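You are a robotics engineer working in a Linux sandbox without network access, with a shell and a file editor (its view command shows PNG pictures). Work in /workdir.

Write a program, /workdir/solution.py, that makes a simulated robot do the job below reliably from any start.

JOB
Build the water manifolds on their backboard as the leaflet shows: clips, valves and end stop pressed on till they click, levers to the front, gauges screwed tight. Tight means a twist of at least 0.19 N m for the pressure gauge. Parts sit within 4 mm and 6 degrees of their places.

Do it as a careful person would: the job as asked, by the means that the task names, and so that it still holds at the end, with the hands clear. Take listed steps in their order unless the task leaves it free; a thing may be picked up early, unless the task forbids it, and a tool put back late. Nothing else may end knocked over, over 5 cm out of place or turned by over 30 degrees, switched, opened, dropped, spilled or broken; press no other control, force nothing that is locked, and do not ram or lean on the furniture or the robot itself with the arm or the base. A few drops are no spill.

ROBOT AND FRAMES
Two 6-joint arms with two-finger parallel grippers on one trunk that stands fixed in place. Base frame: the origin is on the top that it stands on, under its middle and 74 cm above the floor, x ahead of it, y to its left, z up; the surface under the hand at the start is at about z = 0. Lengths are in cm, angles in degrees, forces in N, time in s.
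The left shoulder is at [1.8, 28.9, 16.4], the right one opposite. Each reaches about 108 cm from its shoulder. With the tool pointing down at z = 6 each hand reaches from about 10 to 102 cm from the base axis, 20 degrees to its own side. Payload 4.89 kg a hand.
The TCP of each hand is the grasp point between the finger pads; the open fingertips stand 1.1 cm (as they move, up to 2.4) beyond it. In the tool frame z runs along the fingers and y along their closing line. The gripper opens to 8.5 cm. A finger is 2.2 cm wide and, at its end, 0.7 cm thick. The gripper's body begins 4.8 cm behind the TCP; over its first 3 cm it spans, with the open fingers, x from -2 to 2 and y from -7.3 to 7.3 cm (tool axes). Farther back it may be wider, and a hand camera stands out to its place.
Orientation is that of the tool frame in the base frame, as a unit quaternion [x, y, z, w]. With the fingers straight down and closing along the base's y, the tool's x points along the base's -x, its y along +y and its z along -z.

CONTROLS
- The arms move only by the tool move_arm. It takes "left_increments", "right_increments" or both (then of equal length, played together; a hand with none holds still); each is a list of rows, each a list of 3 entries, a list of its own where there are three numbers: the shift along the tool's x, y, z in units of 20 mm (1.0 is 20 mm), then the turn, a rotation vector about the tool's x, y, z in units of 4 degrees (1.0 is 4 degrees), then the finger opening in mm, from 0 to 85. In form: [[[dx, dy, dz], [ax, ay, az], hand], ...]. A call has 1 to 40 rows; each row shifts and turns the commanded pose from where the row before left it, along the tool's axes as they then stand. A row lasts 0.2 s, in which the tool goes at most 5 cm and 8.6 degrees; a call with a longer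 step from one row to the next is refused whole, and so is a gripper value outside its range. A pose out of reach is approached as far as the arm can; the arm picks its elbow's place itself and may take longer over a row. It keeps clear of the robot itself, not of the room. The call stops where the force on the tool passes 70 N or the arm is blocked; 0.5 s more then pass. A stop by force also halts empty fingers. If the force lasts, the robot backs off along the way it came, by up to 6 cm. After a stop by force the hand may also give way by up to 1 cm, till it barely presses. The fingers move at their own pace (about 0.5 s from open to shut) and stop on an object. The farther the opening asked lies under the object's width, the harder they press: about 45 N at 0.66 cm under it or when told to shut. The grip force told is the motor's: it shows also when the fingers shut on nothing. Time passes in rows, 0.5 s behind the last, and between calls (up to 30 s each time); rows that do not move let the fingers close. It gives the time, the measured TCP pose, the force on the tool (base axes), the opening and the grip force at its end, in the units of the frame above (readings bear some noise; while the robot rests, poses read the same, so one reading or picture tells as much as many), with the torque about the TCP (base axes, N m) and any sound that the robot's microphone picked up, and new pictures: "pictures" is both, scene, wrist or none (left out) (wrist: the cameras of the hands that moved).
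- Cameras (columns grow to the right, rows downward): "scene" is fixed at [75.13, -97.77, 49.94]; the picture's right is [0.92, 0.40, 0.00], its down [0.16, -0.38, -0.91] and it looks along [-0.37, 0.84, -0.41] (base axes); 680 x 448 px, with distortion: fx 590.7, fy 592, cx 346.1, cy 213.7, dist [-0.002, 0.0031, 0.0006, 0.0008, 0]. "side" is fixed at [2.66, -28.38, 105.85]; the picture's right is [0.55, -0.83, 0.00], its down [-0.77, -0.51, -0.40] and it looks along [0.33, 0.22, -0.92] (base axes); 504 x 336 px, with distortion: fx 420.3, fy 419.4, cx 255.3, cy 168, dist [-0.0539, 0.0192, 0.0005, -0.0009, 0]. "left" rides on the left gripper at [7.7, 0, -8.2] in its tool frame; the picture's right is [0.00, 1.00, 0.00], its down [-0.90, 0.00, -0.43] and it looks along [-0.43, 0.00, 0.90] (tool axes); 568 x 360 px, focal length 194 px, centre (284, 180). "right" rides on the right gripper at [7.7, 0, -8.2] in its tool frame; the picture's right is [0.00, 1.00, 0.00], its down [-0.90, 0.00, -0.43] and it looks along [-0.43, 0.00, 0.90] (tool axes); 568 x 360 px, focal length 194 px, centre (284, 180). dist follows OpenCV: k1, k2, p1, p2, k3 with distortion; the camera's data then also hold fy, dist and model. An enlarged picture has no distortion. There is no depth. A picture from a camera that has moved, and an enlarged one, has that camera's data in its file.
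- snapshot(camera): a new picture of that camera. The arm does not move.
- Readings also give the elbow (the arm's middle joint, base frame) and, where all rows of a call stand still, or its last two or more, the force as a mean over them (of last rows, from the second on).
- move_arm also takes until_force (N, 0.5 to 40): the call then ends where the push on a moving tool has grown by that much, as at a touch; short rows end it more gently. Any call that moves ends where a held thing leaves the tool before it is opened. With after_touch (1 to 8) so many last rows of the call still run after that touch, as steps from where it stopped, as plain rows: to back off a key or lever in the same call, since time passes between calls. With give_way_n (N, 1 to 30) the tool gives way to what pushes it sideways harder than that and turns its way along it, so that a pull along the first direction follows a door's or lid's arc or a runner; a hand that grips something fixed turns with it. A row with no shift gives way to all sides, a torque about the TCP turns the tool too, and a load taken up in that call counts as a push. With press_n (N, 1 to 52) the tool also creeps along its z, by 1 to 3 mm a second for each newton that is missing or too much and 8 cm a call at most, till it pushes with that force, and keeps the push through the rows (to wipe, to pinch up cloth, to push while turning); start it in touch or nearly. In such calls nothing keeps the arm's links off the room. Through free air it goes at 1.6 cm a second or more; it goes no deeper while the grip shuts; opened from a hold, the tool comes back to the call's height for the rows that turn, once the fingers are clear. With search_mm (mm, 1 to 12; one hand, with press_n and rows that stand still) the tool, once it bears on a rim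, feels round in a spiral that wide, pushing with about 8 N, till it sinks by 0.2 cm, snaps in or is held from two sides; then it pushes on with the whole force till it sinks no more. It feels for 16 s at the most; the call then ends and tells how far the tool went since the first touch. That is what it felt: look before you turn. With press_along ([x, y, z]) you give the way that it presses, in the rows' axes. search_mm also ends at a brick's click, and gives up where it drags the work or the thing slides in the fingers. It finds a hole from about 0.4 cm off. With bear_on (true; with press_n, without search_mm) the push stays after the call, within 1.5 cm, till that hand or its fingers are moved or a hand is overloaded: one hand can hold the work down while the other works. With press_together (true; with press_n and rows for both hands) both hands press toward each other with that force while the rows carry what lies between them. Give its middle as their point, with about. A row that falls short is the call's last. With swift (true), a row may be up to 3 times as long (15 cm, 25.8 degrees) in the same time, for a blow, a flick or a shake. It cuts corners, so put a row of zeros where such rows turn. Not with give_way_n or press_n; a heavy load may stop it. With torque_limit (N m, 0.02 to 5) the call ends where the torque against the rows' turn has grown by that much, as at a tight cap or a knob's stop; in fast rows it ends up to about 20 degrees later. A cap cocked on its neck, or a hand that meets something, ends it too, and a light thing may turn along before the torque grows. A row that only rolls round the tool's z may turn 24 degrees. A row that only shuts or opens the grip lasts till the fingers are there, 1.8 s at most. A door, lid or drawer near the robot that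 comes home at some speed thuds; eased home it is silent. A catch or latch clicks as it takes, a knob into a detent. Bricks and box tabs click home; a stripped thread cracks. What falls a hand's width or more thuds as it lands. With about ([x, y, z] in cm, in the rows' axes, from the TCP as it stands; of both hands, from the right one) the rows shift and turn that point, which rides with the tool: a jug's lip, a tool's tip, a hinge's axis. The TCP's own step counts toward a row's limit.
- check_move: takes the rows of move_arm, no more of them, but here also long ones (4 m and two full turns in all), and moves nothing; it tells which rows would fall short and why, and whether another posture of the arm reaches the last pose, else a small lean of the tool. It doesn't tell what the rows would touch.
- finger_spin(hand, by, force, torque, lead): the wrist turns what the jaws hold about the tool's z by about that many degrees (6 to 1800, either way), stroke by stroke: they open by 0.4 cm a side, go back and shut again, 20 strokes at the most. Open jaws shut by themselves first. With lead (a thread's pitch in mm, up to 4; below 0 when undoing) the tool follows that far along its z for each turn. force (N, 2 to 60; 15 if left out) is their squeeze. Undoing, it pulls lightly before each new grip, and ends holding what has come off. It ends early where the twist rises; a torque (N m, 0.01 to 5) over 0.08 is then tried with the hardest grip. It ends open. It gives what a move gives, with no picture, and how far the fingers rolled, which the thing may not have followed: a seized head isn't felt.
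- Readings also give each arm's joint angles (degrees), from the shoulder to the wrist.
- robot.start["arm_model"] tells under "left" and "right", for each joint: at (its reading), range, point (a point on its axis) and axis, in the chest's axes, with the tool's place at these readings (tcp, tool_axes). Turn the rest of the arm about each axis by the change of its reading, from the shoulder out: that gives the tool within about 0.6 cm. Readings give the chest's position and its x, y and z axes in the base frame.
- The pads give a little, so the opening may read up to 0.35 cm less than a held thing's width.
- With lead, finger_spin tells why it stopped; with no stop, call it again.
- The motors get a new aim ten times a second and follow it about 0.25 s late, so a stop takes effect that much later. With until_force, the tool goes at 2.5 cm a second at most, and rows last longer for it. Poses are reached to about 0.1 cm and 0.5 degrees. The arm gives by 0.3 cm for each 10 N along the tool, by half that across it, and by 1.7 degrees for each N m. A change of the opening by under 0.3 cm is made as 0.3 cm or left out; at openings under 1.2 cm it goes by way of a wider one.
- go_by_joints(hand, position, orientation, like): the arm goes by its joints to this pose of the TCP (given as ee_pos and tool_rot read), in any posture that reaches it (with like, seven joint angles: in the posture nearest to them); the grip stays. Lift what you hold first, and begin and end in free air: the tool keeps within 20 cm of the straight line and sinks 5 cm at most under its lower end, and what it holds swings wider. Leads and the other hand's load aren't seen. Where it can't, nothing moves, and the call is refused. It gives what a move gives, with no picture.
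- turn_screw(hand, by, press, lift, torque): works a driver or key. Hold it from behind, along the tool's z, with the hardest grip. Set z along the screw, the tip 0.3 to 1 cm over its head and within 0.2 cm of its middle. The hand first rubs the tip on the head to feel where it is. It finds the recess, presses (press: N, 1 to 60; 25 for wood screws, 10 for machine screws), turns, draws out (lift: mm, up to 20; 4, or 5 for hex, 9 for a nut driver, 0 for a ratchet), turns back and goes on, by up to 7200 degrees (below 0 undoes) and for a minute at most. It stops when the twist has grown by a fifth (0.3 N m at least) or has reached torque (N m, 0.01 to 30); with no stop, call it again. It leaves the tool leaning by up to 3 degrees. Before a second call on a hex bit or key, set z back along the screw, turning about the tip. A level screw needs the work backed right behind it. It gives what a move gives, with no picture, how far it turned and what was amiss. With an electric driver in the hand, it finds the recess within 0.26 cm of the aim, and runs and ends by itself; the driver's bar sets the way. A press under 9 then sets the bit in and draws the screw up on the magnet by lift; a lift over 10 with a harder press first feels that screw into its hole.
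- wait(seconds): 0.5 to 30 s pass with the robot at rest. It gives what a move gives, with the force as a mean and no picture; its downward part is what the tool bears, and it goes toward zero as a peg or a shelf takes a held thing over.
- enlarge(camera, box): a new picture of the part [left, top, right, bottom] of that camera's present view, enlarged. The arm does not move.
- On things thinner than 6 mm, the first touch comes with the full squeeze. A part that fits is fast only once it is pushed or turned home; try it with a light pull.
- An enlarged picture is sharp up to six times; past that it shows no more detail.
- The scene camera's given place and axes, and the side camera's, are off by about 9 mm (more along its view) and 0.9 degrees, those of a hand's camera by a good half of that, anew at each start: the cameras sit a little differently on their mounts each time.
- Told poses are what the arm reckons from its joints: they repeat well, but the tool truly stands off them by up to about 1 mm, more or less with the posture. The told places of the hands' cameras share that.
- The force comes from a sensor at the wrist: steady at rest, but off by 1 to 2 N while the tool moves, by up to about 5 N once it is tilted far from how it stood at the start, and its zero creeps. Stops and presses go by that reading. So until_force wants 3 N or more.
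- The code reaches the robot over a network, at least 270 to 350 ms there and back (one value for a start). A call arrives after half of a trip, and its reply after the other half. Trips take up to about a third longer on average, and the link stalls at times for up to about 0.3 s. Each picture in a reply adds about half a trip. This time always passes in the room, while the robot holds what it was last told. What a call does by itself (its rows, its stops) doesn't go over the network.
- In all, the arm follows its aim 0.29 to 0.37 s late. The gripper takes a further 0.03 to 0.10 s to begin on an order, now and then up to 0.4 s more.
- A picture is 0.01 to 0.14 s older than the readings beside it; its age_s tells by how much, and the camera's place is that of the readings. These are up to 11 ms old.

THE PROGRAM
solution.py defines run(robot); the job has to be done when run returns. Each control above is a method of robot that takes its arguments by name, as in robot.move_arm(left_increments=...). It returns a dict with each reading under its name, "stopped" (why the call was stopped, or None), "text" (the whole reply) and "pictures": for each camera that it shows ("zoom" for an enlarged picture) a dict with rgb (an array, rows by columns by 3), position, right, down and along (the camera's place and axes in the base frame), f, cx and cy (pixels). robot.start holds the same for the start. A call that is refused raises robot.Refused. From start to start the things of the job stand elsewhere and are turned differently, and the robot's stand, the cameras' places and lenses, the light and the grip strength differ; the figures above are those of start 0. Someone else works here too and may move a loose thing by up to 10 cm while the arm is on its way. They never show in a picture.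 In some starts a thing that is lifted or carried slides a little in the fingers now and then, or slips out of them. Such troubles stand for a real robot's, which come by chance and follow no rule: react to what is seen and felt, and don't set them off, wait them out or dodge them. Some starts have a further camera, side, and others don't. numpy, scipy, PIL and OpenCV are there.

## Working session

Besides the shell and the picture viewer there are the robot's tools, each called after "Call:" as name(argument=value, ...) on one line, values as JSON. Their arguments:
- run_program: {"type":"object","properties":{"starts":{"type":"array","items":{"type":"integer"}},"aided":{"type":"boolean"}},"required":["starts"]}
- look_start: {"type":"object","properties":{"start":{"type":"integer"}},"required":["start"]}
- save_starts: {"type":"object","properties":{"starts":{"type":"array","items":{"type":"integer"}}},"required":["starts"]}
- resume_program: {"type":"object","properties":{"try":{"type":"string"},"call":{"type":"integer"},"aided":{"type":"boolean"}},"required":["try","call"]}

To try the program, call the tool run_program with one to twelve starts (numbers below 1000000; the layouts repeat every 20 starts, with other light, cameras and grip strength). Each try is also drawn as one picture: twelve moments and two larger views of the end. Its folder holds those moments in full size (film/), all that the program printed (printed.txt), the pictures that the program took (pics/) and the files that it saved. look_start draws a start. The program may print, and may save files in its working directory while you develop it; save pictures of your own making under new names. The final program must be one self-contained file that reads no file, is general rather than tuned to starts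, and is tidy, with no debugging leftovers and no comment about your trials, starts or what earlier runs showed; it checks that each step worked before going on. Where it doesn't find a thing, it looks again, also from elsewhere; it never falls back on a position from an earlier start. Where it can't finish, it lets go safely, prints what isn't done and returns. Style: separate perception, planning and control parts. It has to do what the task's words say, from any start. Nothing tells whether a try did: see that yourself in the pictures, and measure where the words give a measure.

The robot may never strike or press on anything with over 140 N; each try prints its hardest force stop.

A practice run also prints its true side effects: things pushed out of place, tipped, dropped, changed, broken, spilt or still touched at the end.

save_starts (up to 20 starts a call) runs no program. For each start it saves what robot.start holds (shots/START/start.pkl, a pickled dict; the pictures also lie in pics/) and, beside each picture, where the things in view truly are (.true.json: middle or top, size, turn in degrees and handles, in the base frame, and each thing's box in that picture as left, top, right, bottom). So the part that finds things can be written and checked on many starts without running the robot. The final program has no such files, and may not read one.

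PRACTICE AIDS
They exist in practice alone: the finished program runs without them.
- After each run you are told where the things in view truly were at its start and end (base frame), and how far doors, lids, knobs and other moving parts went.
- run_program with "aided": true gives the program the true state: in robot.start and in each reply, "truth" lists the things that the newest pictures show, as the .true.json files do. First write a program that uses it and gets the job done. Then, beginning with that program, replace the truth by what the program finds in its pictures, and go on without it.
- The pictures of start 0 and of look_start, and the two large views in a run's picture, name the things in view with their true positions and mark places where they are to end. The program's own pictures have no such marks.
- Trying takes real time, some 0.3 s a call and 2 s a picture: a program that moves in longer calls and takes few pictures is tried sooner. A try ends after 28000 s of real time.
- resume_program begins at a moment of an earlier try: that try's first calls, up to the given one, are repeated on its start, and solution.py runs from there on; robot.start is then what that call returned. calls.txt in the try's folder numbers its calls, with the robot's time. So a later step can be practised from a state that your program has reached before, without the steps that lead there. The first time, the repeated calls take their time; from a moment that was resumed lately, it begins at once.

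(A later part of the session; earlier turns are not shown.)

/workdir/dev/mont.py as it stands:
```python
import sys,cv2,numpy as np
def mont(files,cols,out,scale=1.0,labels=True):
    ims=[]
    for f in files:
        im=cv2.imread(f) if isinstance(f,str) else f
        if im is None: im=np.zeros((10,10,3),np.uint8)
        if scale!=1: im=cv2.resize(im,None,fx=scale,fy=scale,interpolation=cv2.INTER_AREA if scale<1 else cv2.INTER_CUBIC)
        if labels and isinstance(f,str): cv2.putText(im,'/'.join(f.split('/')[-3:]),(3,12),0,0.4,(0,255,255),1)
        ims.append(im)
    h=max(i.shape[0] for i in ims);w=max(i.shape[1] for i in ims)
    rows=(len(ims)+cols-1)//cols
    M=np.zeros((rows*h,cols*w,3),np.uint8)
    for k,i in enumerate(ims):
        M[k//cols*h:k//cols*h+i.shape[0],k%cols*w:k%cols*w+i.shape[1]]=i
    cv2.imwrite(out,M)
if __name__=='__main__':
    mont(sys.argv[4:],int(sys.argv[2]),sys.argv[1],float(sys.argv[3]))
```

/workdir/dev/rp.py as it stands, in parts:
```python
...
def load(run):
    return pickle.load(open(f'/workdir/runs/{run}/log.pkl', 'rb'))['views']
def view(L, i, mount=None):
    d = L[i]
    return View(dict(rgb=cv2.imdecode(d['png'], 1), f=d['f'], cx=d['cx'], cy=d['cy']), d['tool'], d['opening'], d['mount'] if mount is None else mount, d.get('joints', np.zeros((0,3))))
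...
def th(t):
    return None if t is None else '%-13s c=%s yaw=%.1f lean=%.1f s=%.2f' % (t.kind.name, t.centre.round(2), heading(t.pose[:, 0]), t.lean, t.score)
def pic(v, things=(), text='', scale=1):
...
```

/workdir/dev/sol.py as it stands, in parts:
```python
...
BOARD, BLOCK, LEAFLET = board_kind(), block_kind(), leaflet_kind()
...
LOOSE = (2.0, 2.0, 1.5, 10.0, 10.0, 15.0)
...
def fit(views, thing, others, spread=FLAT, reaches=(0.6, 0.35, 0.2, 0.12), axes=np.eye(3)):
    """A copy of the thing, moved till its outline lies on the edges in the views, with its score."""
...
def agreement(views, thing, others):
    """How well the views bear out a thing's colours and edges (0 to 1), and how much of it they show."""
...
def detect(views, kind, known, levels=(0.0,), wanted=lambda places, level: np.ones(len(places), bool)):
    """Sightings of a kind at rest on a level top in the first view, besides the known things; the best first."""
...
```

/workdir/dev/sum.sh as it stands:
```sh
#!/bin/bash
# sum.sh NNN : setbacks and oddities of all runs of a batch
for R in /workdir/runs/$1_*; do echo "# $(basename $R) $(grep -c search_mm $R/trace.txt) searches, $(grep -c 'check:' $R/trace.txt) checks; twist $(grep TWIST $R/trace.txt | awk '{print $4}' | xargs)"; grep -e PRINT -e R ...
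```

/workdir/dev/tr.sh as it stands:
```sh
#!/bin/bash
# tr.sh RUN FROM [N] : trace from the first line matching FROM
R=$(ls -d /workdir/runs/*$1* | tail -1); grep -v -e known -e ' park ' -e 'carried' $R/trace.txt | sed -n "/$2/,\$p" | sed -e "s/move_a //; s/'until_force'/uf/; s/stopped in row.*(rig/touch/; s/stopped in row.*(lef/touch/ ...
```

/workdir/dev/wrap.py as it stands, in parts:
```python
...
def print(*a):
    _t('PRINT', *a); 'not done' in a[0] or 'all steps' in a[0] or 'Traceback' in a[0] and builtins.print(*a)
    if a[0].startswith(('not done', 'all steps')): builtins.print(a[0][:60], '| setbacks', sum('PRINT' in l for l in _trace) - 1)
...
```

Call:
run_program(starts=[22,12,37,1,4,5], aided=true)

```text
start 22: the program ran to its end; ended at 488 s after 277 calls; force stops 0; side effects: none; picture: runs/023_start22/film.png
truly, at the start (base frame, cm): hot manifold middle [28.7, 19.8, 2.8], turned -133.0 degrees; cold manifold middle [20.6, 26.5, 2.8], turned -146.0 degrees; saddle clip middle [20.4, -8.8, 1.1], turned -126.0 degrees; saddle clip middle [26.4, -7.0, 1.1], turned -138.0 degrees; ball valve middle [55.7, 46.7, 6.0], turned -164.0 degrees; ball valve middle [51.6, 39.2, 6.0], turned -164.0 degrees; ball valve middle [59.1, 35.1, 6.0], turned -164.0 degrees; ball valve middle [47.5, 44.7, 2.9], turned 173.0 degrees; ball valve middle [53.3, 33.5, 6.0], turned -164.0 degrees; end stop middle [57.5, 40.5, 3.3], turned -164.0 degrees; pressure gauge middle [-0.8, -10.9, 2.1], turned -168.0 degrees; pressure gauge middle [6.2, -14.9, 2.1], turned -135.0 degrees; manifold leaflet middle [56.6, 2.2, 13.3], turned -134.0 degrees; valve block middle [54.6, 39.6, 1.4], turned -164.0 degrees
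truly, at the end (base frame, cm): hot manifold middle [42.4, 8.8, 5.7], turned -135.0 degrees; cold manifold middle [39.9, 11.5, 4.9], turned -134.0 degrees; saddle clip middle [20.4, -8.8, 1.1], turned -126.0 degrees; saddle clip middle [26.4, -7.0, 1.1], turned -138.0 degrees; ball valve middle [55.7, 46.7, 6.0], turned -164.0 degrees; ball valve middle [51.6, 39.2, 6.0], turned -164.0 degrees; ball valve middle [59.1, 35.1, 6.0], turned -164.0 degrees; ball valve middle [47.5, 44.7, 2.9], turned 173.0 degrees; ball valve middle [53.3, 33.5, 6.0], turned -164.0 degrees; end stop middle [57.5, 40.5, 3.3], turned -164.0 degrees; pressure gauge middle [-0.8, -10.9, 2.1], turned -168.0 degrees; pressure gauge middle [6.2, -14.9, 2.1], turned -135.0 degrees; manifold leaflet middle [56.6, 2.2, 13.3], turned -134.0 degrees; valve block middle [54.6, 39.6, 1.4], turned -164.0 degrees
not done: cold manifold, left clip, right clip, red valve on | setbacks 8
cpu 99s views 55

start 12: the program ran to its end; ended at 1612 s after 896 calls; force stops 0; side effects: none; picture: runs/023_start12/film.png
truly, at the start (base frame, cm): hot manifold middle [25.9, 4.3, 2.8], turned -90.0 degrees; cold manifold middle [15.1, 3.7, 2.8], turned -78.0 degrees; saddle clip middle [37.2, -18.5, 1.1], turned -68.0 degrees; saddle clip middle [41.4, -28.4, 1.1], turned -105.0 degrees; ball valve middle [27.4, 42.6, 6.0], turned -106.0 degrees; ball valve middle [31.5, 35.2, 6.0], turned -106.0 degrees; ball valve middle [39.0, 39.3, 6.0], turned -106.0 degrees; ball valve middle [25.8, 36.9, 6.0], turned -106.0 degrees; ball valve middle [42.2, 29.3, 1.1], turned -43.0 degrees; end stop middle [33.6, 40.8, 3.3], turned -106.0 degrees; pressure gauge middle [25.4, -28.2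, 2.1], turned -104.0 degrees; pressure gauge middle [54.0, -30.9, 2.1], turned -107.0 degrees; manifold leaflet middle [62.4, 1.6, 13.3], turned -89.0 degrees; valve block middle [32.8, 37.9, 1.4], turned -106.0 degrees
truly, at the end (base frame, cm): hot manifold middle [43.7, 6.2, 5.7], turned -90.0 degrees; cold manifold middle [35.2, 6.2, 5.7], turned -90.0 degrees; saddle clip middle [39.5, 18.5, 7.1], turned -90.0 degrees; saddle clip middle [39.5, -8.5, 7.1], turned -90.0 degrees; ball valve middle [34.8, 4.0, 10.7], turned -90.0 degrees; ball valve middle [34.8, 14.0, 10.7], turned -90.0 degrees; ball valve middle [34.8, 9.0, 10.7], turned -90.0 degrees; ball valve middle [43.3, 14.1, 10.7], turned -90.0 degrees; ball valve middle [43.2, 9.0, 10.7], turned -90.0 degrees; end stop middle [43.7, 4.0, 8.0], turned 167.0 degrees; pressure gauge middle [43.7, -3.3, 8.6], turned -86.0 degrees; pressure gauge middle [40.3, -4.9, 3.8], turned 33.0 degrees; manifold leaflet middle [62.4, 1.6, 13.3], turned -89.0 degrees
not done: gauge on the cold manifold | setbacks 9
cpu 134s views 166

start 37: the program ran to its end; ended at 1767 s after 1036 calls; force stops 1, the hardest at 70 N; side effects: none; picture: runs/023_start37/film.png
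truly, at the start (base frame, cm): hot manifold middle [26.7, 6.4, 2.8], turned -93.0 degrees; cold manifold middle [16.5, 8.4, 2.8], turned -86.0 degrees; saddle clip middle [27.7, -19.2, 1.1], turned -107.0 degrees; saddle clip middle [37.7, -28.8, 1.1], turned -106.0 degrees; ball valve middle [40.5, 37.5, 6.0], turned -55.0 degrees; ball valve middle [48.8, 35.9, 6.0], turned -55.0 degrees; ball valve middle [51.0, 41.5, 3.0], turned 112.0 degrees; ball valve middle [43.4, 29.9, 3.0], turned -109.0 degrees; ball valve middle [53.8, 39.3, 6.0], turned -55.0 degrees; end stop middle [45.8, 41.1, 3.3], turned -55.0 degrees; pressure gauge middle [24.1, -34.9, 2.1], turned -110.0 degrees; pressure gauge middle [47.3, -37.4, 2.1], turned -110.0 degrees; manifold leaflet middle [60.2, -2.6, 13.3], turned -98.0 degrees; valve block middle [47.5, 38.7, 1.4], turned -55.0 degrees
truly, at the end (base frame, cm): hot manifold middle [43.8, 6.4, 5.7], turned -90.0 degrees; cold manifold middle [35.2, 6.3, 5.7], turned -90.0 degrees; saddle clip middle [39.5, 18.5, 7.1], turned -90.0 degrees; saddle clip middle [39.5, -8.5, 7.1], turned -90.0 degrees; ball valve middle [34.8, 14.1, 10.7], turned -90.0 degrees; ball valve middle [34.9, 9.1, 10.8], turned -90.0 degrees; ball valve middle [34.8, 4.1, 10.7], turned -89.0 degrees; ball valve middle [43.3, 9.2, 10.7], turned -90.0 degrees; ball valve middle [43.3, 14.2, 10.7], turned -90.0 degrees; end stop middle [43.8, 4.2, 8.0], turned -119.0 degrees; pressure gauge middle [43.7, -3.1, 8.6], turned 148.0 degrees; pressure gauge middle [51.5, -34.9, 2.1], turned -34.0 degrees; manifold leaflet middle [60.2, -2.6, 13.3], turned -98.0 degrees
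not done: gauge on the cold manifold | setbacks 10
cpu 163s views 163

start 1: the program ran to its end; ended at 65 s after 54 calls; force stops 0; side effects: none; picture: runs/023_start1/film.png
truly, at the start (base frame, cm): hot manifold middle [29.9, -19.7, 2.8], turned -53.0 degrees; cold manifold middle [18.1, -25.5, 2.8], turned -50.0 degrees; saddle clip middle [55.3, -32.1, 1.1], turned -50.0 degrees; saddle clip middle [63.7, -35.9, 1.1], turned -52.0 degrees; ball valve middle [7.5, 7.3, 6.0], turned -43.0 degrees; ball valve middle [16.0, 7.6, 6.0], turned -43.0 degrees; ball valve middle [15.7, 16.1, 6.0], turned -43.0 degrees; ball valve middle [11.9, 3.2, 6.0], turned -43.0 degrees; ball valve middle [20.1, 12.0, 6.0], turned -43.0 degrees; end stop middle [10.2, 13.1, 3.3], turned 53.0 degrees; pressure gauge middle [61.3, -49.9, 2.1], turned -179.0 degrees; pressure gauge middle [77.6, -26.8, 2.1], turned -48.0 degrees; manifold leaflet middle [57.1, 1.7, 13.3], turned -41.0 degrees
truly, at the end (base frame, cm): hot manifold middle [29.9, -19.7, 2.8], turned -53.0 degrees; cold manifold middle [18.1, -25.5, 2.8], turned -50.0 degrees; saddle clip middle [55.3, -32.1, 1.1], turned -50.0 degrees; saddle clip middle [63.7, -35.9, 1.1], turned -52.0 degrees; ball valve middle [7.5, 7.3, 6.0], turned -43.0 degrees; ball valve middle [16.0, 7.6, 6.0], turned -43.0 degrees; ball valve middle [15.7, 16.1, 6.0], turned -43.0 degrees; ball valve middle [11.9, 3.2, 6.0], turned -43.0 degrees; ball valve middle [20.1, 12.0, 6.0], turned -43.0 degrees; end stop middle [10.2, 13.1, 3.3], turned 53.0 degrees; pressure gauge middle [61.3, -49.9, 2.1], turned -179.0 degrees; pressure gauge middle [77.6, -26.8, 2.1], turned -48.0 degrees; manifold leaflet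 middle [57.1, 1.7, 13.3], turned -41.0 degrees
not done: hot manifold, cold manifold, left clip, right clip | setbacks 1
cpu 2s views 19

start 4: the program ran to its end; ended at 72 s after 62 calls; force stops 0; side effects: none; picture: runs/023_start4/film.png
truly, at the start (base frame, cm): hot manifold middle [29.2, -16.4, 2.8], turned -45.0 degrees; cold manifold middle [17.2, -17.0, 2.8], turned -45.0 degrees; saddle clip middle [45.4, -34.0, 1.1], turned -70.0 degrees; saddle clip middle [59.0, -34.3, 1.1], turned -63.0 degrees; ball valve middle [10.9, 11.8, 6.0], turned -51.0 degrees; ball valve middle [19.4, 10.9, 6.0], turned -51.0 degrees; ball valve middle [20.2, 19.4, 6.0], turned -51.0 degrees; ball valve middle [14.8, 7.1, 6.0], turned -51.0 degrees; ball valve middle [24.0, 14.8, 6.0], turned -51.0 degrees; end stop middle [15.9, 15.9, 3.3], turned -51.0 degrees; pressure gauge middle [48.5, -43.4, 2.1], turned -15.0 degrees; pressure gauge middle [64.0, -48.1, 2.1], turned 33.0 degrees; manifold leaflet middle [54.0, 2.2, 13.3], turned -49.0 degrees; valve block middle [17.8, 13.5, 1.4], turned -51.0 degrees
truly, at the end (base frame, cm): hot manifold middle [29.2, -16.4, 2.8], turned -45.0 degrees; cold manifold middle [17.2, -17.0, 2.8], turned -45.0 degrees; saddle clip middle [45.4, -34.0, 1.1], turned -70.0 degrees; saddle clip middle [59.0, -34.3, 1.1], turned -63.0 degrees; ball valve middle [10.9, 11.8, 6.0], turned -51.0 degrees; ball valve middle [19.4, 10.9, 6.0], turned -51.0 degrees; ball valve middle [20.2, 19.4, 6.0], turned -51.0 degrees; ball valve middle [14.8, 7.1, 6.0], turned -51.0 degrees; ball valve middle [24.0, 14.8, 6.0], turned -51.0 degrees; end stop middle [15.9, 15.9, 3.3], turned -51.0 degrees; pressure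 gauge middle [48.5, -43.4, 2.1], turned -15.0 degrees; pressure gauge middle [64.0, -48.1, 2.1], turned 33.0 degrees; manifold leaflet middle [54.0, 2.2, 13.3], turned -49.0 degrees; valve block middle [17.8, 13.5, 1.4], turned -51.0 degrees
not done: hot manifold, cold manifold, left clip, right clip | setbacks 1
cpu 3s views 24

start 5: the program ran to its end; ended at 1240 s after 593 calls; force stops 0; side effects: none; picture: runs/023_start5/film.png
truly, at the start (base frame, cm): hot manifold middle [23.8, -17.4, 2.8], turned -47.0 degrees; cold manifold middle [15.3, -21.2, 2.8], turned -39.0 degrees; saddle clip middle [50.5, -32.3, 1.1], turned -19.0 degrees; saddle clip middle [63.7, -37.0, 1.1], turned -17.0 degrees; ball valve middle [8.1, 16.4, 6.0], turned -73.0 degrees; ball valve middle [15.5, 12.4, 6.0], turned -73.0 degrees; ball valve middle [19.6, 19.8, 6.0], turned -73.0 degrees; ball valve middle [9.8, 10.6, 6.0], turned -73.0 degrees; ball valve middle [21.3, 14.1, 6.0], turned -73.0 degrees; end stop middle [14.3, 18.2, 3.3], turned -73.0 degrees; pressure gauge middle [50.8, -43.4, 2.1], turned -39.0 degrees; pressure gauge middle [71.0, -28.7, 2.1], turned -54.0 degrees; manifold leaflet middle [52.9, 6.7, 13.3], turned -43.0 degrees
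truly, at the end (base frame, cm): hot manifold middle [40.7, -7.1, 5.7], turned -45.0 degrees; cold manifold middle [34.7, -13.1, 5.7], turned -45.0 degrees; saddle clip middle [29.0, -1.4, 7.1], turned -45.0 degrees; saddle clip middle [48.1, -20.5, 7.1], turned -45.0 degrees; ball valve middle [35.9, -15.0, 10.7], turned -45.0 degrees; ball valve middle [28.9, -7.9, 10.7], turned -45.0 degrees; ball valve middle [32.4, -11.4, 10.7], turned -45.0 degrees; ball valve middle [38.4, -5.4, 10.7], turned -45.0 degrees; ball valve middle [34.8, -1.8, 10.7], turned -45.0 degrees; end stop middle [42.2, -8.6, 8.0], turned -157.0 degrees; pressure gauge middle [41.4, -19.8, 8.6], turned -6.0 degrees; pressure gauge middle [47.3, -13.8, 8.6], turned -24.0 degrees; manifold leaflet middle [52.9, 6.7, 13.3], turned -43.0 degrees; valve block middle [15.1, 15.4, 1.4], turned -74.0 degrees
all steps done and checked | setbacks 0
cpu 46s views 110
```

```bash
cd /workdir && W=200 dev/sum.sh 023 12 | cut -c1-200; cut -c1-220 runs/023_start1/trace.txt | head -30
```

```text
# 023_start1 0 searches, 0 checks; twist 
[54 63s] PRINT stopped: the backboard wasn't found
[54 63s] PRINT not done: hot manifold, cold manifold, left clip, right clip, red valve on outlet 1, red valve on outlet 2, end stop on outlet 3, blue valve on outlet 1, blue valve on outlet 2, blue va
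# 023_start12 2 searches, 71 checks; twist 0.33
[642 1071s]   held v117 d [ 0.12 -0.02  0.22] rot [-0.1 -1.4 -0.6] s 0.82 SLID nominal [34.9  13.97 15.23] -90.2 [('ball v', [34.8, 14.0, 14.8], -90.0, 1)]
[774 1316s] PRINT gauge on the hot manifold: it isn't on its seat
[832 1525s] PRINT gauge on the cold manifold: the gauge can't be taken as it lies
[841 1536s] PRINT gauge on the cold manifold: the gauge can't be taken as it lies
[850 1548s] PRINT gauge on the cold manifold: the gauge can't be taken as it lies
[859 1560s] PRINT gauge on the cold manifold: the gauge can't be taken as it lies
[868 1572s] PRINT gauge on the cold manifold: the gauge can't be taken as it lies
[877 1584s] PRINT gauge on the cold manifold: the gauge can't be taken as it lies
[886 1596s] PRINT gauge on the cold manifold: the gauge can't be taken as it lies
[895 1608s] PRINT gauge on the cold manifold: the gauge can't be taken as it lies
[896 1612s] PRINT not done: gauge on the cold manifold
# 023_start22 0 searches, 12 checks; twist 
[207 364s] PRINT cold manifold: the right arm stopped short: stopped in row 12 (right hand): the held thing left the tool; the commanded pose is now the measured one
[217 377s] PRINT cold manifold: it isn't on its seat
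[237 417s] PRINT cold manifold: the cold manifold can't be taken as it lies
[245 431s] PRINT cold manifold: the cold manifold can't be taken as it lies
[253 445s] PRINT cold manifold: the cold manifold can't be taken as it lies
[261 459s] PRINT cold manifold: the cold manifold can't be taken as it lies
[269 473s] PRINT cold manifold: the cold manifold can't be taken as it lies
[277 487s] PRINT cold manifold: the cold manifold can't be taken as it lies
[277 487s] PRINT not done: cold manifold, left clip, right clip, red valve on outlet 1, red valve on outlet 2, end stop on outlet 3, blue valve on outlet 1, blue valve on outlet 2, blue valve on outle
# 023_start37 1 searches, 164 checks; twist 0.35
[161 272s] PRINT cold manifold: the right arm stopped short: stopped in row 4 (right hand): the held thing left the tool; the commanded pose is now the measured one
[266 484s] PRINT right clip: the clip isn't where it was
[556 796s]   held v76 d [-0.27  0.07 -0.32] rot [-0.2 -0.6 -0. ] s 0.76 SLID nominal [19.51 13.06  8.73] -94.0 [('ball v', [19.6, 12.6, 8.6], -96.0, 1)]
[662 980s] PRINT blue valve on outlet 1: the left arm stopped short: stopped in row 4 (left hand): the held thing left the tool; the commanded pose is now the measured one
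[867 1332s] PRINT gauge on the hot manifold: the right arm stopped short: stopped in row 1 (right hand): the held thing left the tool; the commanded pose is now the measured one
[960 1624s] PRINT gauge on the cold manifold: the gauge isn't where it was
[995 1689s] PRINT gauge on the cold manifold: the gauge can't be taken as it lies
[1005 1708s] PRINT gauge on the cold manifold: the gauge can't be taken as it lies
[1015 1725s] PRINT gauge on the cold manifold: the gauge can't be taken as it lies
[1025 1744s] PRINT gauge on the cold manifold: the gauge can't be taken as it lies
[1035 1762s] PRINT gauge on the cold manifold: the gauge can't be taken as it lies
[1036 1767s] PRINT not done: gauge on the cold manifold
# 023_start4 0 searches, 0 checks; twist 
[62 70s] PRINT stopped: the backboard wasn't found
[62 70s] PRINT not done: hot manifold, cold manifold, left clip, right clip, red valve on outlet 1, red valve on outlet 2, end stop on outlet 3, blue valve on outlet 1, blue valve on outlet 2, blue va
# 023_start5 0 searches, 1 checks; twist 0.35 0.32
[5 6s]    park left [43.  9. 42.] ok
[9 10s]    park right [ 56. -46.  42.] ok
[13 14s]    park left [43.  9. 42.] ok
[17 19s]    park right [ 56. -46.  42.] ok
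[21 25s]    park left [43.  9. 42.] ok
[25 32s]    park right [ 56. -46.  42.] ok
[29 36s]    park left [35. 17. 42.] ok
[34 41s]    park right [ 45. -45.  42.] ok
[38 45s]    park left [35. 17. 42.] ok
[42 50s]    park right [ 45. -45.  42.] ok
[47 57s]    park left [35. 17. 42.] ok
[51 63s]    park right [ 45. -45.  42.] ok
[54 63s] PRINT stopped: the backboard wasn't found
[54 63s] PRINT not done: hot manifold, cold manifold, left clip, right clip, red valve on outlet 1, red valve on outlet 2, end stop on outlet 3, blue valve on outlet 1, blue valve on outlet 2, blue valve on outlet 3, gau
```

```bash
cd /workdir && cat > dev/t4.py <<'E'
from rp import *
ims=[]
for run in ('023_start1','023_start4'):
    L=load(run)
    for i in (0,1,2,3):
        v=view(L,i); D=detect([v],BOARD,[])
        print(run,i,[th(d) for d in D[:2]], [np.round(agreement([v],d,[]),2) for d in D[:1]])
        ims.append(pic(v,D[:1],run+' '+str(i)))
mont(ims,3,'/workdir/dev/m.png',0.8)
E
cd dev && python3 t4.py
```

```text
023_start1 0 [] []
023_start1 1 ['backboard     c=[ 38.65 -12.37   3.6 ] yaw=-44.8 lean=0.0 s=0.63'] [array([0.63, 0.63])]
023_start1 2 ['backboard     c=[ 38.74 -12.2    3.6 ] yaw=-43.4 lean=0.0 s=0.52'] [array([0.52, 0.61])]
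023_start1 3 [] []
023_start4 0 ['backboard     c=[ 40.19 -10.68   3.6 ] yaw=-43.4 lean=0.0 s=0.51', 'backboard     c=[ 21.75 -13.64   3.6 ] yaw=19.7 lean=0.0 s=0.09'] [array([0.51, 1.  ])]
023_start4 1 ['backboard     c=[ 40.19 -10.85   3.6 ] yaw=-44.4 lean=0.0 s=0.39'] [array([0.39, 0.98])]
023_start4 2 ['backboard     c=[ 40.34 -10.66   3.6 ] yaw=-44.6 lean=0.0 s=0.50'] [array([0.5, 1. ])]
023_start4 3 ['backboard     c=[ 38.79 -10.61   3.6 ] yaw=-44.3 lean=0.0 s=0.61'] [array([0.61, 0.95])]
```

View /workdir/dev/m.png

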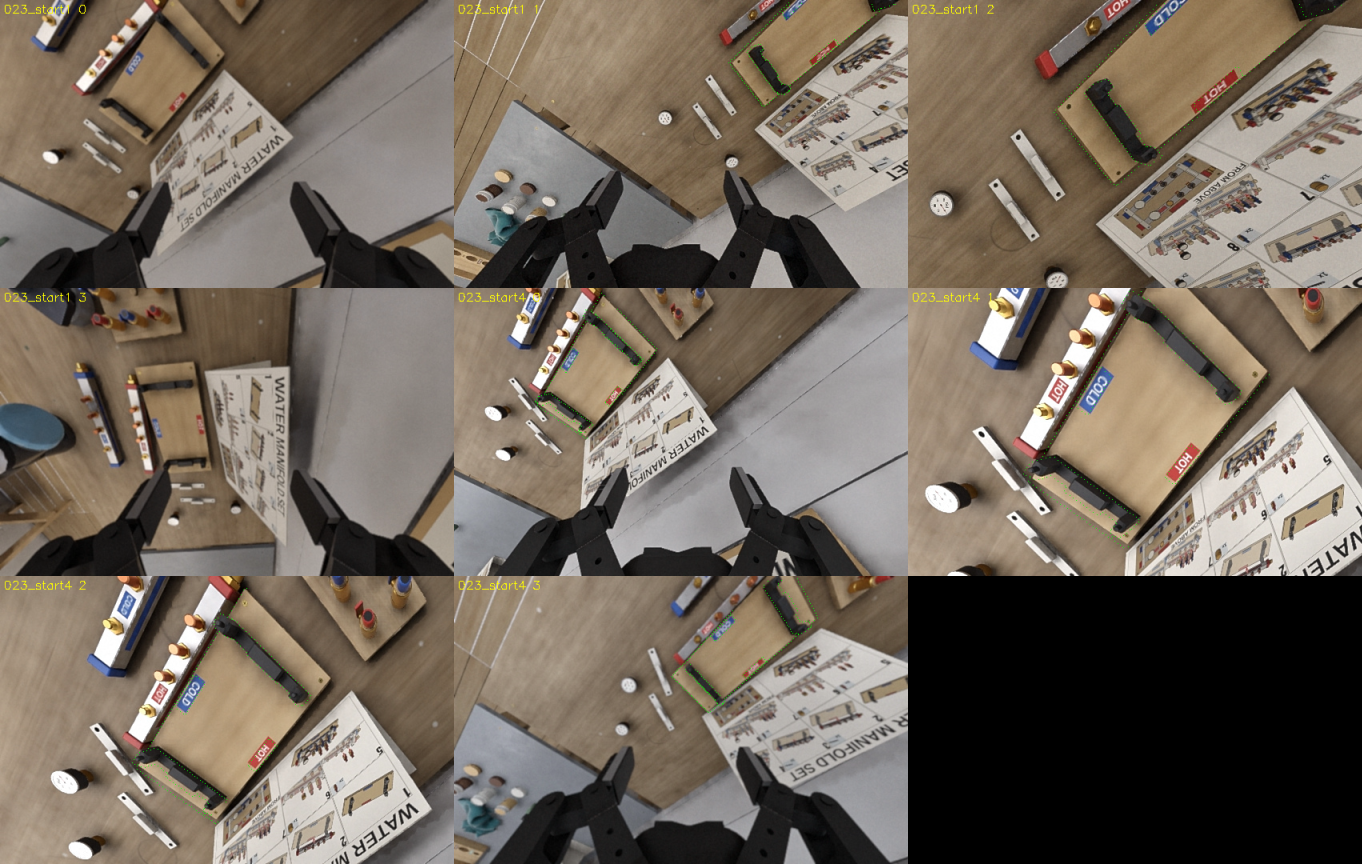

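```bash
cd /workdir && cat > dev/t4.py <<'E'
from rp import *
import glob
for run,n in (('023_start1',19),('023_start4',24)):
    L=load(run); out=[]
    for i in range(min(n,len(L))):
        v=view(L,i); D=detect([v],BOARD,[])
        out.append('%d%s:'%(i,'z' if v.focal>200 else 'w')+','.join('%.2f/%.2f'%(d.score,fit([v],d,[],LOOSE,(1.0,.6,.35,.2,.12)).score) for d in D[:2]))
    print(run,' '.join(out))
E
cd dev && python3 t4.py; W=230 ./tr.sh 023_start22 "attempt cold" 30 | grep -v check
```

```text
023_start1 0w: 1w:0.63/0.83 2z:0.52/0.72 3w: 4w: 5w: 6w:0.48/0.77 7z:0.40/0.80,0.02/0.01 8w:0.59/0.68 9z:0.51/0.73 10w:0.51/0.49 11z:0.43/0.84,0.22/0.22 12w: 13w:0.25/0.19 14z: 15w: 16w:0.43/0.75,0.23/0.21 17z:0.27/0.75,0.08/0.07 18z:0.45/0.78,0.18/0.19
023_start4 0w:0.51/0.78,0.09/0.10 1z:0.39/0.84 2z:0.50/0.82 3w:0.61/0.81 4z:0.23/0.86,0.20/0.19 5w:0.45/0.56,0.04/0.08 6z:0.25/0.78,0.08/0.09 7z:0.37/0.77,0.04/0.03 8w:0.18/0.23 9z:0.51/0.83 10w: 11w:0.58/0.78,0.14/0.20 12z:0.29/0.85 13z:0.38/0.86,0.12/0.12 14w:0.57/0.77 15z:0.37/0.80 16w: 17w: 18w:0.73/0.76 19z:0.46/0.86 20w: 21w:0.14/0.48 22z:0.12/0.11,0.05/0.05 23z:0.47/0.74,0.13/0.24
[163 263s] == attempt cold manifold
[175 289s] scan left v32 [42. 8. 3.] 63 loose 11
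[183 304s] scan left v34 [29. 20. 3.] 63 loose 11
[191 320s] scan left v36 [19. 24. 2.] 47 loose 11
[191 320s] inspect cold manifold c=[20.53 26.5 2.75] yaw=-146.4 lean=0.0 s=0.71 [('cold m', [20.6, 26.5, 2.8], -146.0, 0)]
[202 356s] r {uf: 7} p [20.89, 26.72, 3.51] F [0.3, -0.8, -0.1] Mz 0.03 w 4.22 
[204 357s] held v38 d [-0.02 0.02 0.02] rot [ 0.1 -0.6 0. ] s 0.90 nominal [20.52 26.48 2.77] -146.4 [('cold m', [20.6, 26.5, 2.8], -146.0, 0)]
[204 357s] picked v38 right w 2.81/2.80 open 4.2 cost 0.0 hdg -146 tilt 0 [('cold m', [20.6, 26.5, 2.8], -146.0, 0)]
[207 364s] r {} p [36.77, 15.08, 16.12] F [-0.1, 0.2, -0.2] Mz 0.02 w 0.0 touchht hand): the held thing left the tool; the commanded pose is now the measured one 
[207 364s] PRINT cold manifold: the right arm stopped short: touchht hand): the held thing left the tool; the commanded pose is now the measured one
[217 377s] seat v40 None None [] ideal [36.33 14.75 5.65]
[217 377s] PRINT cold manifold: it isn't on its seat
[217 377s] == attempt cold manifold
[225 387s] scan right v42 [37. 15. 3.] 63 loose 11
[237 417s] scan left v44 [39. 9. 6.] 47 loose 11
[237 417s] inspect cold manifold c=[39.11 9.08 6.08] yaw=45.9 lean=87.3 s=0.60 [('cold m', [39.9, 11.5, 4.9], -134.0, 179)]
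[237 417s] PRINT cold manifold: the cold manifold can't be taken as it lies
[237 417s] == attempt cold manifold
[245 431s] scan left v46 [39. 9. 6.] 47 loose 11
[245 431s] inspect cold manifold c=[39.12 9.13 6.08] yaw=45.8 lean=87.3 s=0.59 [('cold m', [39.9, 11.5, 4.9], -134.0, 179)]
[245 431s] PRINT cold manifold: the cold manifold can't be taken as it lies
[245 431s] == attempt cold manifold
[253 445s] scan left v48 [39. 9. 6.] 47 loose 11
[253 445s] inspect cold manifold c=[39.14 9.12 6.08] yaw=45.8 lean=87.3 s=0.59 [('cold m', [39.9, 11.5, 4.9], -134.0, 179)]
[253 445s] PRINT cold manifold: the cold manifold can't be taken as it lies
[253 445s] == attempt cold manifold
[261 459s] scan left v50 [39. 9. 6.] 47 loose 11
[261 459s] inspect cold manifold c=[39.13 9.09 6.08] yaw=45.9 lean=87.3 s=0.58 [('cold m', [39.9, 11.5, 4.9], -134.0, 179)]
[261 459s] PRINT cold manifold: the cold manifold can't be taken as it lies
[261 459s] == attempt cold manifold
```

```bash
cd /workdir && cat > dev/t4.py <<'E'
from rp import *
L=load('023_start22'); ims=[pic(view(L,i),[],'22:%d'%i) for i in (41,44)]
L=load('023_start12'); ims+=[pic(view(L,i),[],'12:%d'%i) for i in (-2,-1)]
L=load('023_start37'); ims+=[pic(view(L,i),[],'37:%d'%i) for i in (-2,-1)]
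mont(ims,2,'/workdir/dev/m.png')
E
cd dev && python3 t4.py; W=200 ./tr.sh 023_start12 "attempt gauge on the hot" 400 | grep -v -e check -e travel | head -42;  W=200 ./tr.sh 023_start37 "attempt gauge on the hot" 400 | grep -v -e check -e travel | head -50
```

```text
[733 1225s] == attempt gauge on the hot manifold
[745 1242s] scan right v135 [ 54. -31. 2.] 28 loose 2
[745 1242s] inspect gauge c=[ 54.05 -30.89 2.13] yaw=4.9 lean=0.0 s=0.92 [('pressu', [54.0, -30.9, 2.1], -107.0, 0)]
[752 1256s] r {uf: 7} p [54.0, -30.84, 4.83] F [-0.7, -0.8, 1.0] Mz -0.01 w 5.85 
[754 1258s] held v137 d [ 0.14 -0.03 -0.18] rot [-0.1 3.2 0.9] s 0.72 nominal [ 54.06 -30.87 2.14] 12.8 [('pressu', [54.0, -30.8, 2.1], -107.0, 0)]
[754 1258s] picked v137 right w 4.33/4.40 open 5.8 cost 0.1 hdg 170 tilt 0 [('pressu', [54.0, -30.8, 2.1], -107.0, 0)]
[759 1266s] held v138 d [ 0.05 -0.03 -0.08] rot [-0.1 -1. 1.3] s 0.80 nominal [43.75 -3.31 13.18] 59.9 [('pressu', [43.7, -3.3, 13.1], -59.0, 0)]
[760 1273s] r {uf: 4} p [43.82, -3.23, 12.57] F [-0.3, -0.4, 1.1] Mz -0.01 w 4.33 touch 
[761 1295s] finger r {'by': 900, 'force': 25, 'torque': 0.3, 'lead': 2.5} p [43.83, -3.15, 12.22] F [-0.6, -0.6, 0.9] Mz -0.01 w 0.0 the grip shut on nothing [('fingers rolled', 160.0)]
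[762 1298s] finger r {'by': 900, 'force': 25, 'torque': 0.3, 'lead': 2.5} p [43.83, -3.15, 12.23] F [-0.6, -0.7, 0.7] Mz -0.01 w 0.0 the jaws are shut, and hold nothing [('fingers rolled', 0.0)]
[763 1300s] finger r {'by': 900, 'force': 25, 'torque': 0.3, 'lead': 2.5} p [43.83, -3.15, 12.22] F [-0.5, -0.6, 0.9] Mz -0.02 w 0.0 the jaws are shut, and hold nothing [('fingers rolled', 0.0)]
[764 1303s] finger r {'by': 900, 'force': 25, 'torque': 0.3, 'lead': 2.5} p [43.83, -3.15, 12.23] F [-0.5, -0.6, 1.0] Mz -0.01 w 0.0 the jaws are shut, and hold nothing [('fingers rolled', 0.0)]
[774 1316s] seat v140 None None [] ideal [43.77 -3.32 8.63]
[774 1316s] PRINT gauge on the hot manifold: it isn't on its seat
[775 1318s] == attempt gauge on the hot manifold
[783 1328s] scan right v142 [44. -3. 7.] 34 loose 2
[795 1350s] scan left v144 [ 25. -28. 2.] 28 loose 2
[795 1350s] inspect gauge c=[ 25.42 -28.31 2.13] yaw=-14.2 lean=0.0 s=0.90 [('pressu', [25.4, -28.2, 2.1], -104.0, 0)]
[802 1363s] l {uf: 7} p [25.43, -28.23, 4.83] F [-0.3, -0.3, 0.4] Mz 0.03 w 5.8 
[804 1365s] held v146 d [ 0.13 -0.02 -0.13] rot [ 0.3 3.4 -1.9] s 0.79 nominal [ 25.47 -28.29 2.17] -11.6 [('pressu', [25.4, -28.2, 2.1], -104.0, 0)]
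[804 1365s] picked v146 left w 4.40/4.40 open 5.8 cost 0.0 hdg 121 tilt 0 [('pressu', [25.4, -28.2, 2.1], -104.0, 0)]
[809 1374s] held v147 d [ 0.13 -0.01 -0.13] rot [ 0.2 3.4 -2.2] s 0.70 nominal [43.79 -3.33 13.17] -0.1 [('pressu', [43.7, -3.3, 13.1], -93.0, 0)]
[810 1381s] l {uf: 4} p [43.74, -3.25, 12.08] F [0.1, -0.4, -0.2] Mz 0.01 w 4.4 touch 
[811 1448s] finger l {'by': 900, 'force': 25, 'torque': 0.3, 'lead': 2.5} p [43.7, -3.28, 11.75] F [-0.1, -0.4, -0.7] Mz 0.0 w 6.47 [('fingers rolled', 900.0)]
[812 1499s] finger l {'by': 900, 'force': 25, 'torque': 0.3, 'lead': 2.5} p [43.72, -3.32, 11.66] F [0.3, -0.5, -0.2] Mz 0.01 w 6.47 the twist at the wrist rose to the torque asked for [('fingers roll
[814 1503s] TWIST 0.33
[824 1516s] seat v149 [0.04 0.12 0. 0. ] 0.92 [('pressu', [43.7, -3.3, 8.6], -86.0, 0)] ideal [43.77 -3.32 8.63]
[824 1516s] == attempt gauge on the cold manifold
[832 1525s] scan left v151 [40. -5. 4.] 28 loose 1
[832 1525s] inspect gauge c=[40.32 -4.97 3.74] yaw=-165.1 lean=71.0 s=0.74 [('pressu', [40.3, -4.9, 3.8], 33.0, 70)]
[832 1525s] PRINT gauge on the cold manifold: the gauge can't be taken as it lies
[833 1529s] == attempt gauge on the cold manifold
[841 1536s] scan left v153 [40. -5. 4.] 28 loose 1
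[841 1536s] inspect gauge c=[40.27 -5.01 3.74] yaw=-165.5 lean=71.0 s=0.68 [('pressu', [40.3, -4.9, 3.8], 33.0, 70)]
[841 1536s] PRINT gauge on the cold manifold: the gauge can't be taken as it lies
[842 1541s] == attempt gauge on the cold manifold
[850 1548s] scan left v155 [40. -5. 4.] 28 loose 1
[850 1548s] inspect gauge c=[40.26 -5. 3.74] yaw=-165.6 lean=71.0 s=0.67 [('pressu', [40.3, -4.9, 3.8], 33.0, 70)]
[850 1548s] PRINT gauge on the cold manifold: the gauge can't be taken as it lies
[851 1553s] == attempt gauge on the cold manifold
[859 1560s] scan left v157 [40. -5. 4.] 28 loose 1
[859 1560s] inspect gauge c=[40.28 -5. 3.74] yaw=-165.5 lean=71.0 s=0.71 [('pressu', [40.3, -4.9, 3.8], 33.0, 70)]
[846 1304s] == attempt gauge on the hot manifold
[855 1315s] scan right v129 [ 47. -37. 2.] 28 loose 2
[855 1315s] inspect gauge c=[ 47.32 -37.4 2.13] yaw=10.5 lean=0.0 s=0.89 [('pressu', [47.3, -37.4, 2.1], -110.0, 0)]
[862 1327s] r {uf: 7} p [47.35, -37.38, 4.92] F [0.0, -0.3, 0.6] Mz 0.01 w 5.83 
[864 1329s] held v131 d [ 0.1 0.02 -0.15] rot [ 0.1 3.7 -0.6] s 0.81 nominal [ 47.35 -37.38 2.16] 11.1 [('pressu', [47.3, -37.3, 2.1], -110.0, 0)]
[864 1329s] picked v131 right w 4.25/4.40 open 5.8 cost 0.2 hdg 161 tilt 0 [('pressu', [47.3, -37.3, 2.1], -110.0, 0)]
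[867 1332s] r {} p [47.48, -36.87, 17.38] F [-0.3, 0.2, 0.5] Mz 0.0 w 0.0 touchht hand): the held thing left the tool; the commanded pose is now the measured one thud 
[867 1332s] PRINT gauge on the hot manifold: the right arm stopped short: touchht hand): the held thing left the tool; the commanded pose is now the measured one
[868 1334s] == attempt gauge on the hot manifold
[877 1345s] scan right v133 [ 47. -37. 3.] 34 loose 2
[892 1382s] scan left v135 [ 24. -35. 2.] 28 loose 2
[892 1382s] inspect gauge c=[ 23.73 -35.91 2.13] yaw=4.7 lean=0.0 s=0.89 [('pressu', [23.7, -35.9, 2.1], -103.0, 0)]
[899 1398s] l {uf: 7} p [23.78, -35.95, 4.86] F [-0.2, -0.2, 0.1] Mz 0.01 w 5.83 
[901 1400s] held v137 d [ 0.14 0.02 -0.12] rot [0.1 3.5 1.3] s 0.75 nominal [ 23.75 -35.9 2.16] 4.1 [('pressu', [23.7, -35.9, 2.1], -103.0, 0)]
[901 1400s] picked v137 left w 4.28/4.40 open 5.8 cost 0.2 hdg 110 tilt 0 [('pressu', [23.7, -35.9, 2.1], -103.0, 0)]
[906 1410s] held v138 d [ 0.14 0.03 -0.13] rot [-0. 3.5 0.8] s 0.75 nominal [43.89 -3.24 13.07] 30.0 [('pressu', [43.8, -3.2, 13.0], -77.0, 0)]
[907 1416s] l {uf: 4} p [43.89, -3.22, 12.51] F [0.1, 0.2, -0.8] Mz 0.03 w 4.28 touch 
[908 1482s] finger l {'by': 900, 'force': 25, 'torque': 0.3, 'lead': 2.5} p [43.78, -3.17, 12.03] F [-0.4, 0.4, 0.2] Mz 0.0 w 6.34 [('fingers rolled', 900.0)]
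[909 1535s] finger l {'by': 900, 'force': 25, 'torque': 0.3, 'lead': 2.5} p [43.78, -3.09, 11.87] F [0.1, 0.3, 0.5] Mz 0.0 w 6.37 the twist at the wrist rose to the torque asked for [('fingers rolled'
[911 1538s] TWIST 0.35
[922 1554s] seat v140 [0.12 0.13 0. 0. ] 0.91 [('pressu', [43.7, -3.1, 8.6], 148.0, 0)] ideal [43.81 -3.22 8.62]
[922 1554s] == attempt gauge on the cold manifold
[933 1573s] scan right v142 [ 50. -29. 2.] 28 loose 1
[933 1573s] inspect gauge c=[ 50.05 -29.4 2.13] yaw=6.0 lean=178.8 s=0.60 [('pressu', [50.0, -29.4, 2.1], 71.0, 180)]
[940 1591s] r {uf: 7} p [50.14, -30.86, 2.7] F [0.6, -0.4, 1.1] Mz 0.09 w 5.83 
[942 1594s] held v144 d [ 0.05 0.01 -0.05] rot [-0.1 -3. -2. ] s 0.61 nominal [ 50.04 -29.41 2.05] 4.6 [('pressu', [50.0, -29.4, 2.1], 71.0, 180)]
[942 1594s] picked v144 right w 4.32/4.40 open 5.8 cost 1.6 hdg 96 tilt 45 [('pressu', [50.0, -29.4, 2.1], 71.0, 180)]
[947 1602s] held v145 d [ 0.03 0.01 -0.01] rot [-0.1 -3.1 -2. ] s 0.64 nominal [ 47.61 -35.08 6.58] 5.3 [('pressu', [47.5, -35.0, 6.6], 6.0, 90)]
[949 1608s] r {uf: 4} p [47.54, -34.34, 3.67] F [-0.3, 0.0, -0.1] Mz 0.03 w 4.32 touch 
[951 1611s] == attempt gauge on the cold manifold
[960 1624s] scan right v147 [ 48. -35. 2.] 28 loose 1
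[960 1624s] PRINT gauge on the cold manifold: the gauge isn't where it was
[961 1627s] == attempt gauge on the cold manifold
[968 1635s] scan right v149 [ 55. -34. 2.] 28 loose 1
[968 1635s] inspect gauge c=[ 54.64 -34.22 2.29] yaw=3.8 lean=88.4 s=0.70 [('pressu', [54.5, -34.1, 2.2], -174.0, 90)]
[976 1650s] r {uf: 7} p [54.78, -36.13, 3.22] F [1.1, -0.6, 1.1] Mz 0.15 w 5.9 
[978 1651s] held v151 d [ 0.07 -0.06 -0.07] rot [ 0. -1.3 2.4] s 0.69 nominal [ 54.64 -34.23 2.3 ] 6.8 [('pressu', [54.6, -34.1, 2.2], -174.0, 90)]
[978 1651s] picked v151 right w 4.39/4.46 open 5.9 cost 0.2 hdg 94 tilt 44 [('pressu', [54.6, -34.1, 2.2], -174.0, 90)]
[983 1663s] held v152 d [ 0.1 -0.04 -0.06] rot [ 0.1 -0.7 2.2] s 0.71 nominal [ 51.64 -34.92 6.68] -167.2 [('pressu', [51.6, -34.8, 6.5], -34.0, 2)]
[985 1668s] r {uf: 4} p [52.2, -35.61, 4.25] F [1.6, -0.9, 1.6] Mz 0.13 w 4.36 touch 
[987 1672s] == attempt gauge on the cold manifold
[995 1689s] scan left v154 [ 52. -35. 2.] 28 loose 1
[995 1689s] inspect gauge c=[ 51.58 -34.95 2.28] yaw=-170.4 lean=0.3 s=0.88 [('pressu', [51.5, -34.9, 2.1], -34.0, 0)]
[995 1689s] PRINT gauge on the cold manifold: the gauge can't be taken as it lies
[997 1696s] == attempt gauge on the cold manifold
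[1005 1708s] scan left v156 [ 52. -35. 2.] 28 loose 1
[1005 1708s] inspect gauge c=[ 51.58 -34.93 2.28] yaw=-178.9 lean=0.3 s=0.89 [('pressu', [51.5, -34.9, 2.1], -34.0, 0)]
[1005 1708s] PRINT gauge on the cold manifold: the gauge can't be taken as it lies
[1007 1715s] r {} p [61.4, -47.87, 20.39] F [1.6, -0.8, 0.9] Mz 0.11 w 5.33 touchht hand): the arm was blocked (hand on something outside); the commanded pose is now the measured one 
[1007 1715s] == attempt gauge on the cold manifold
```

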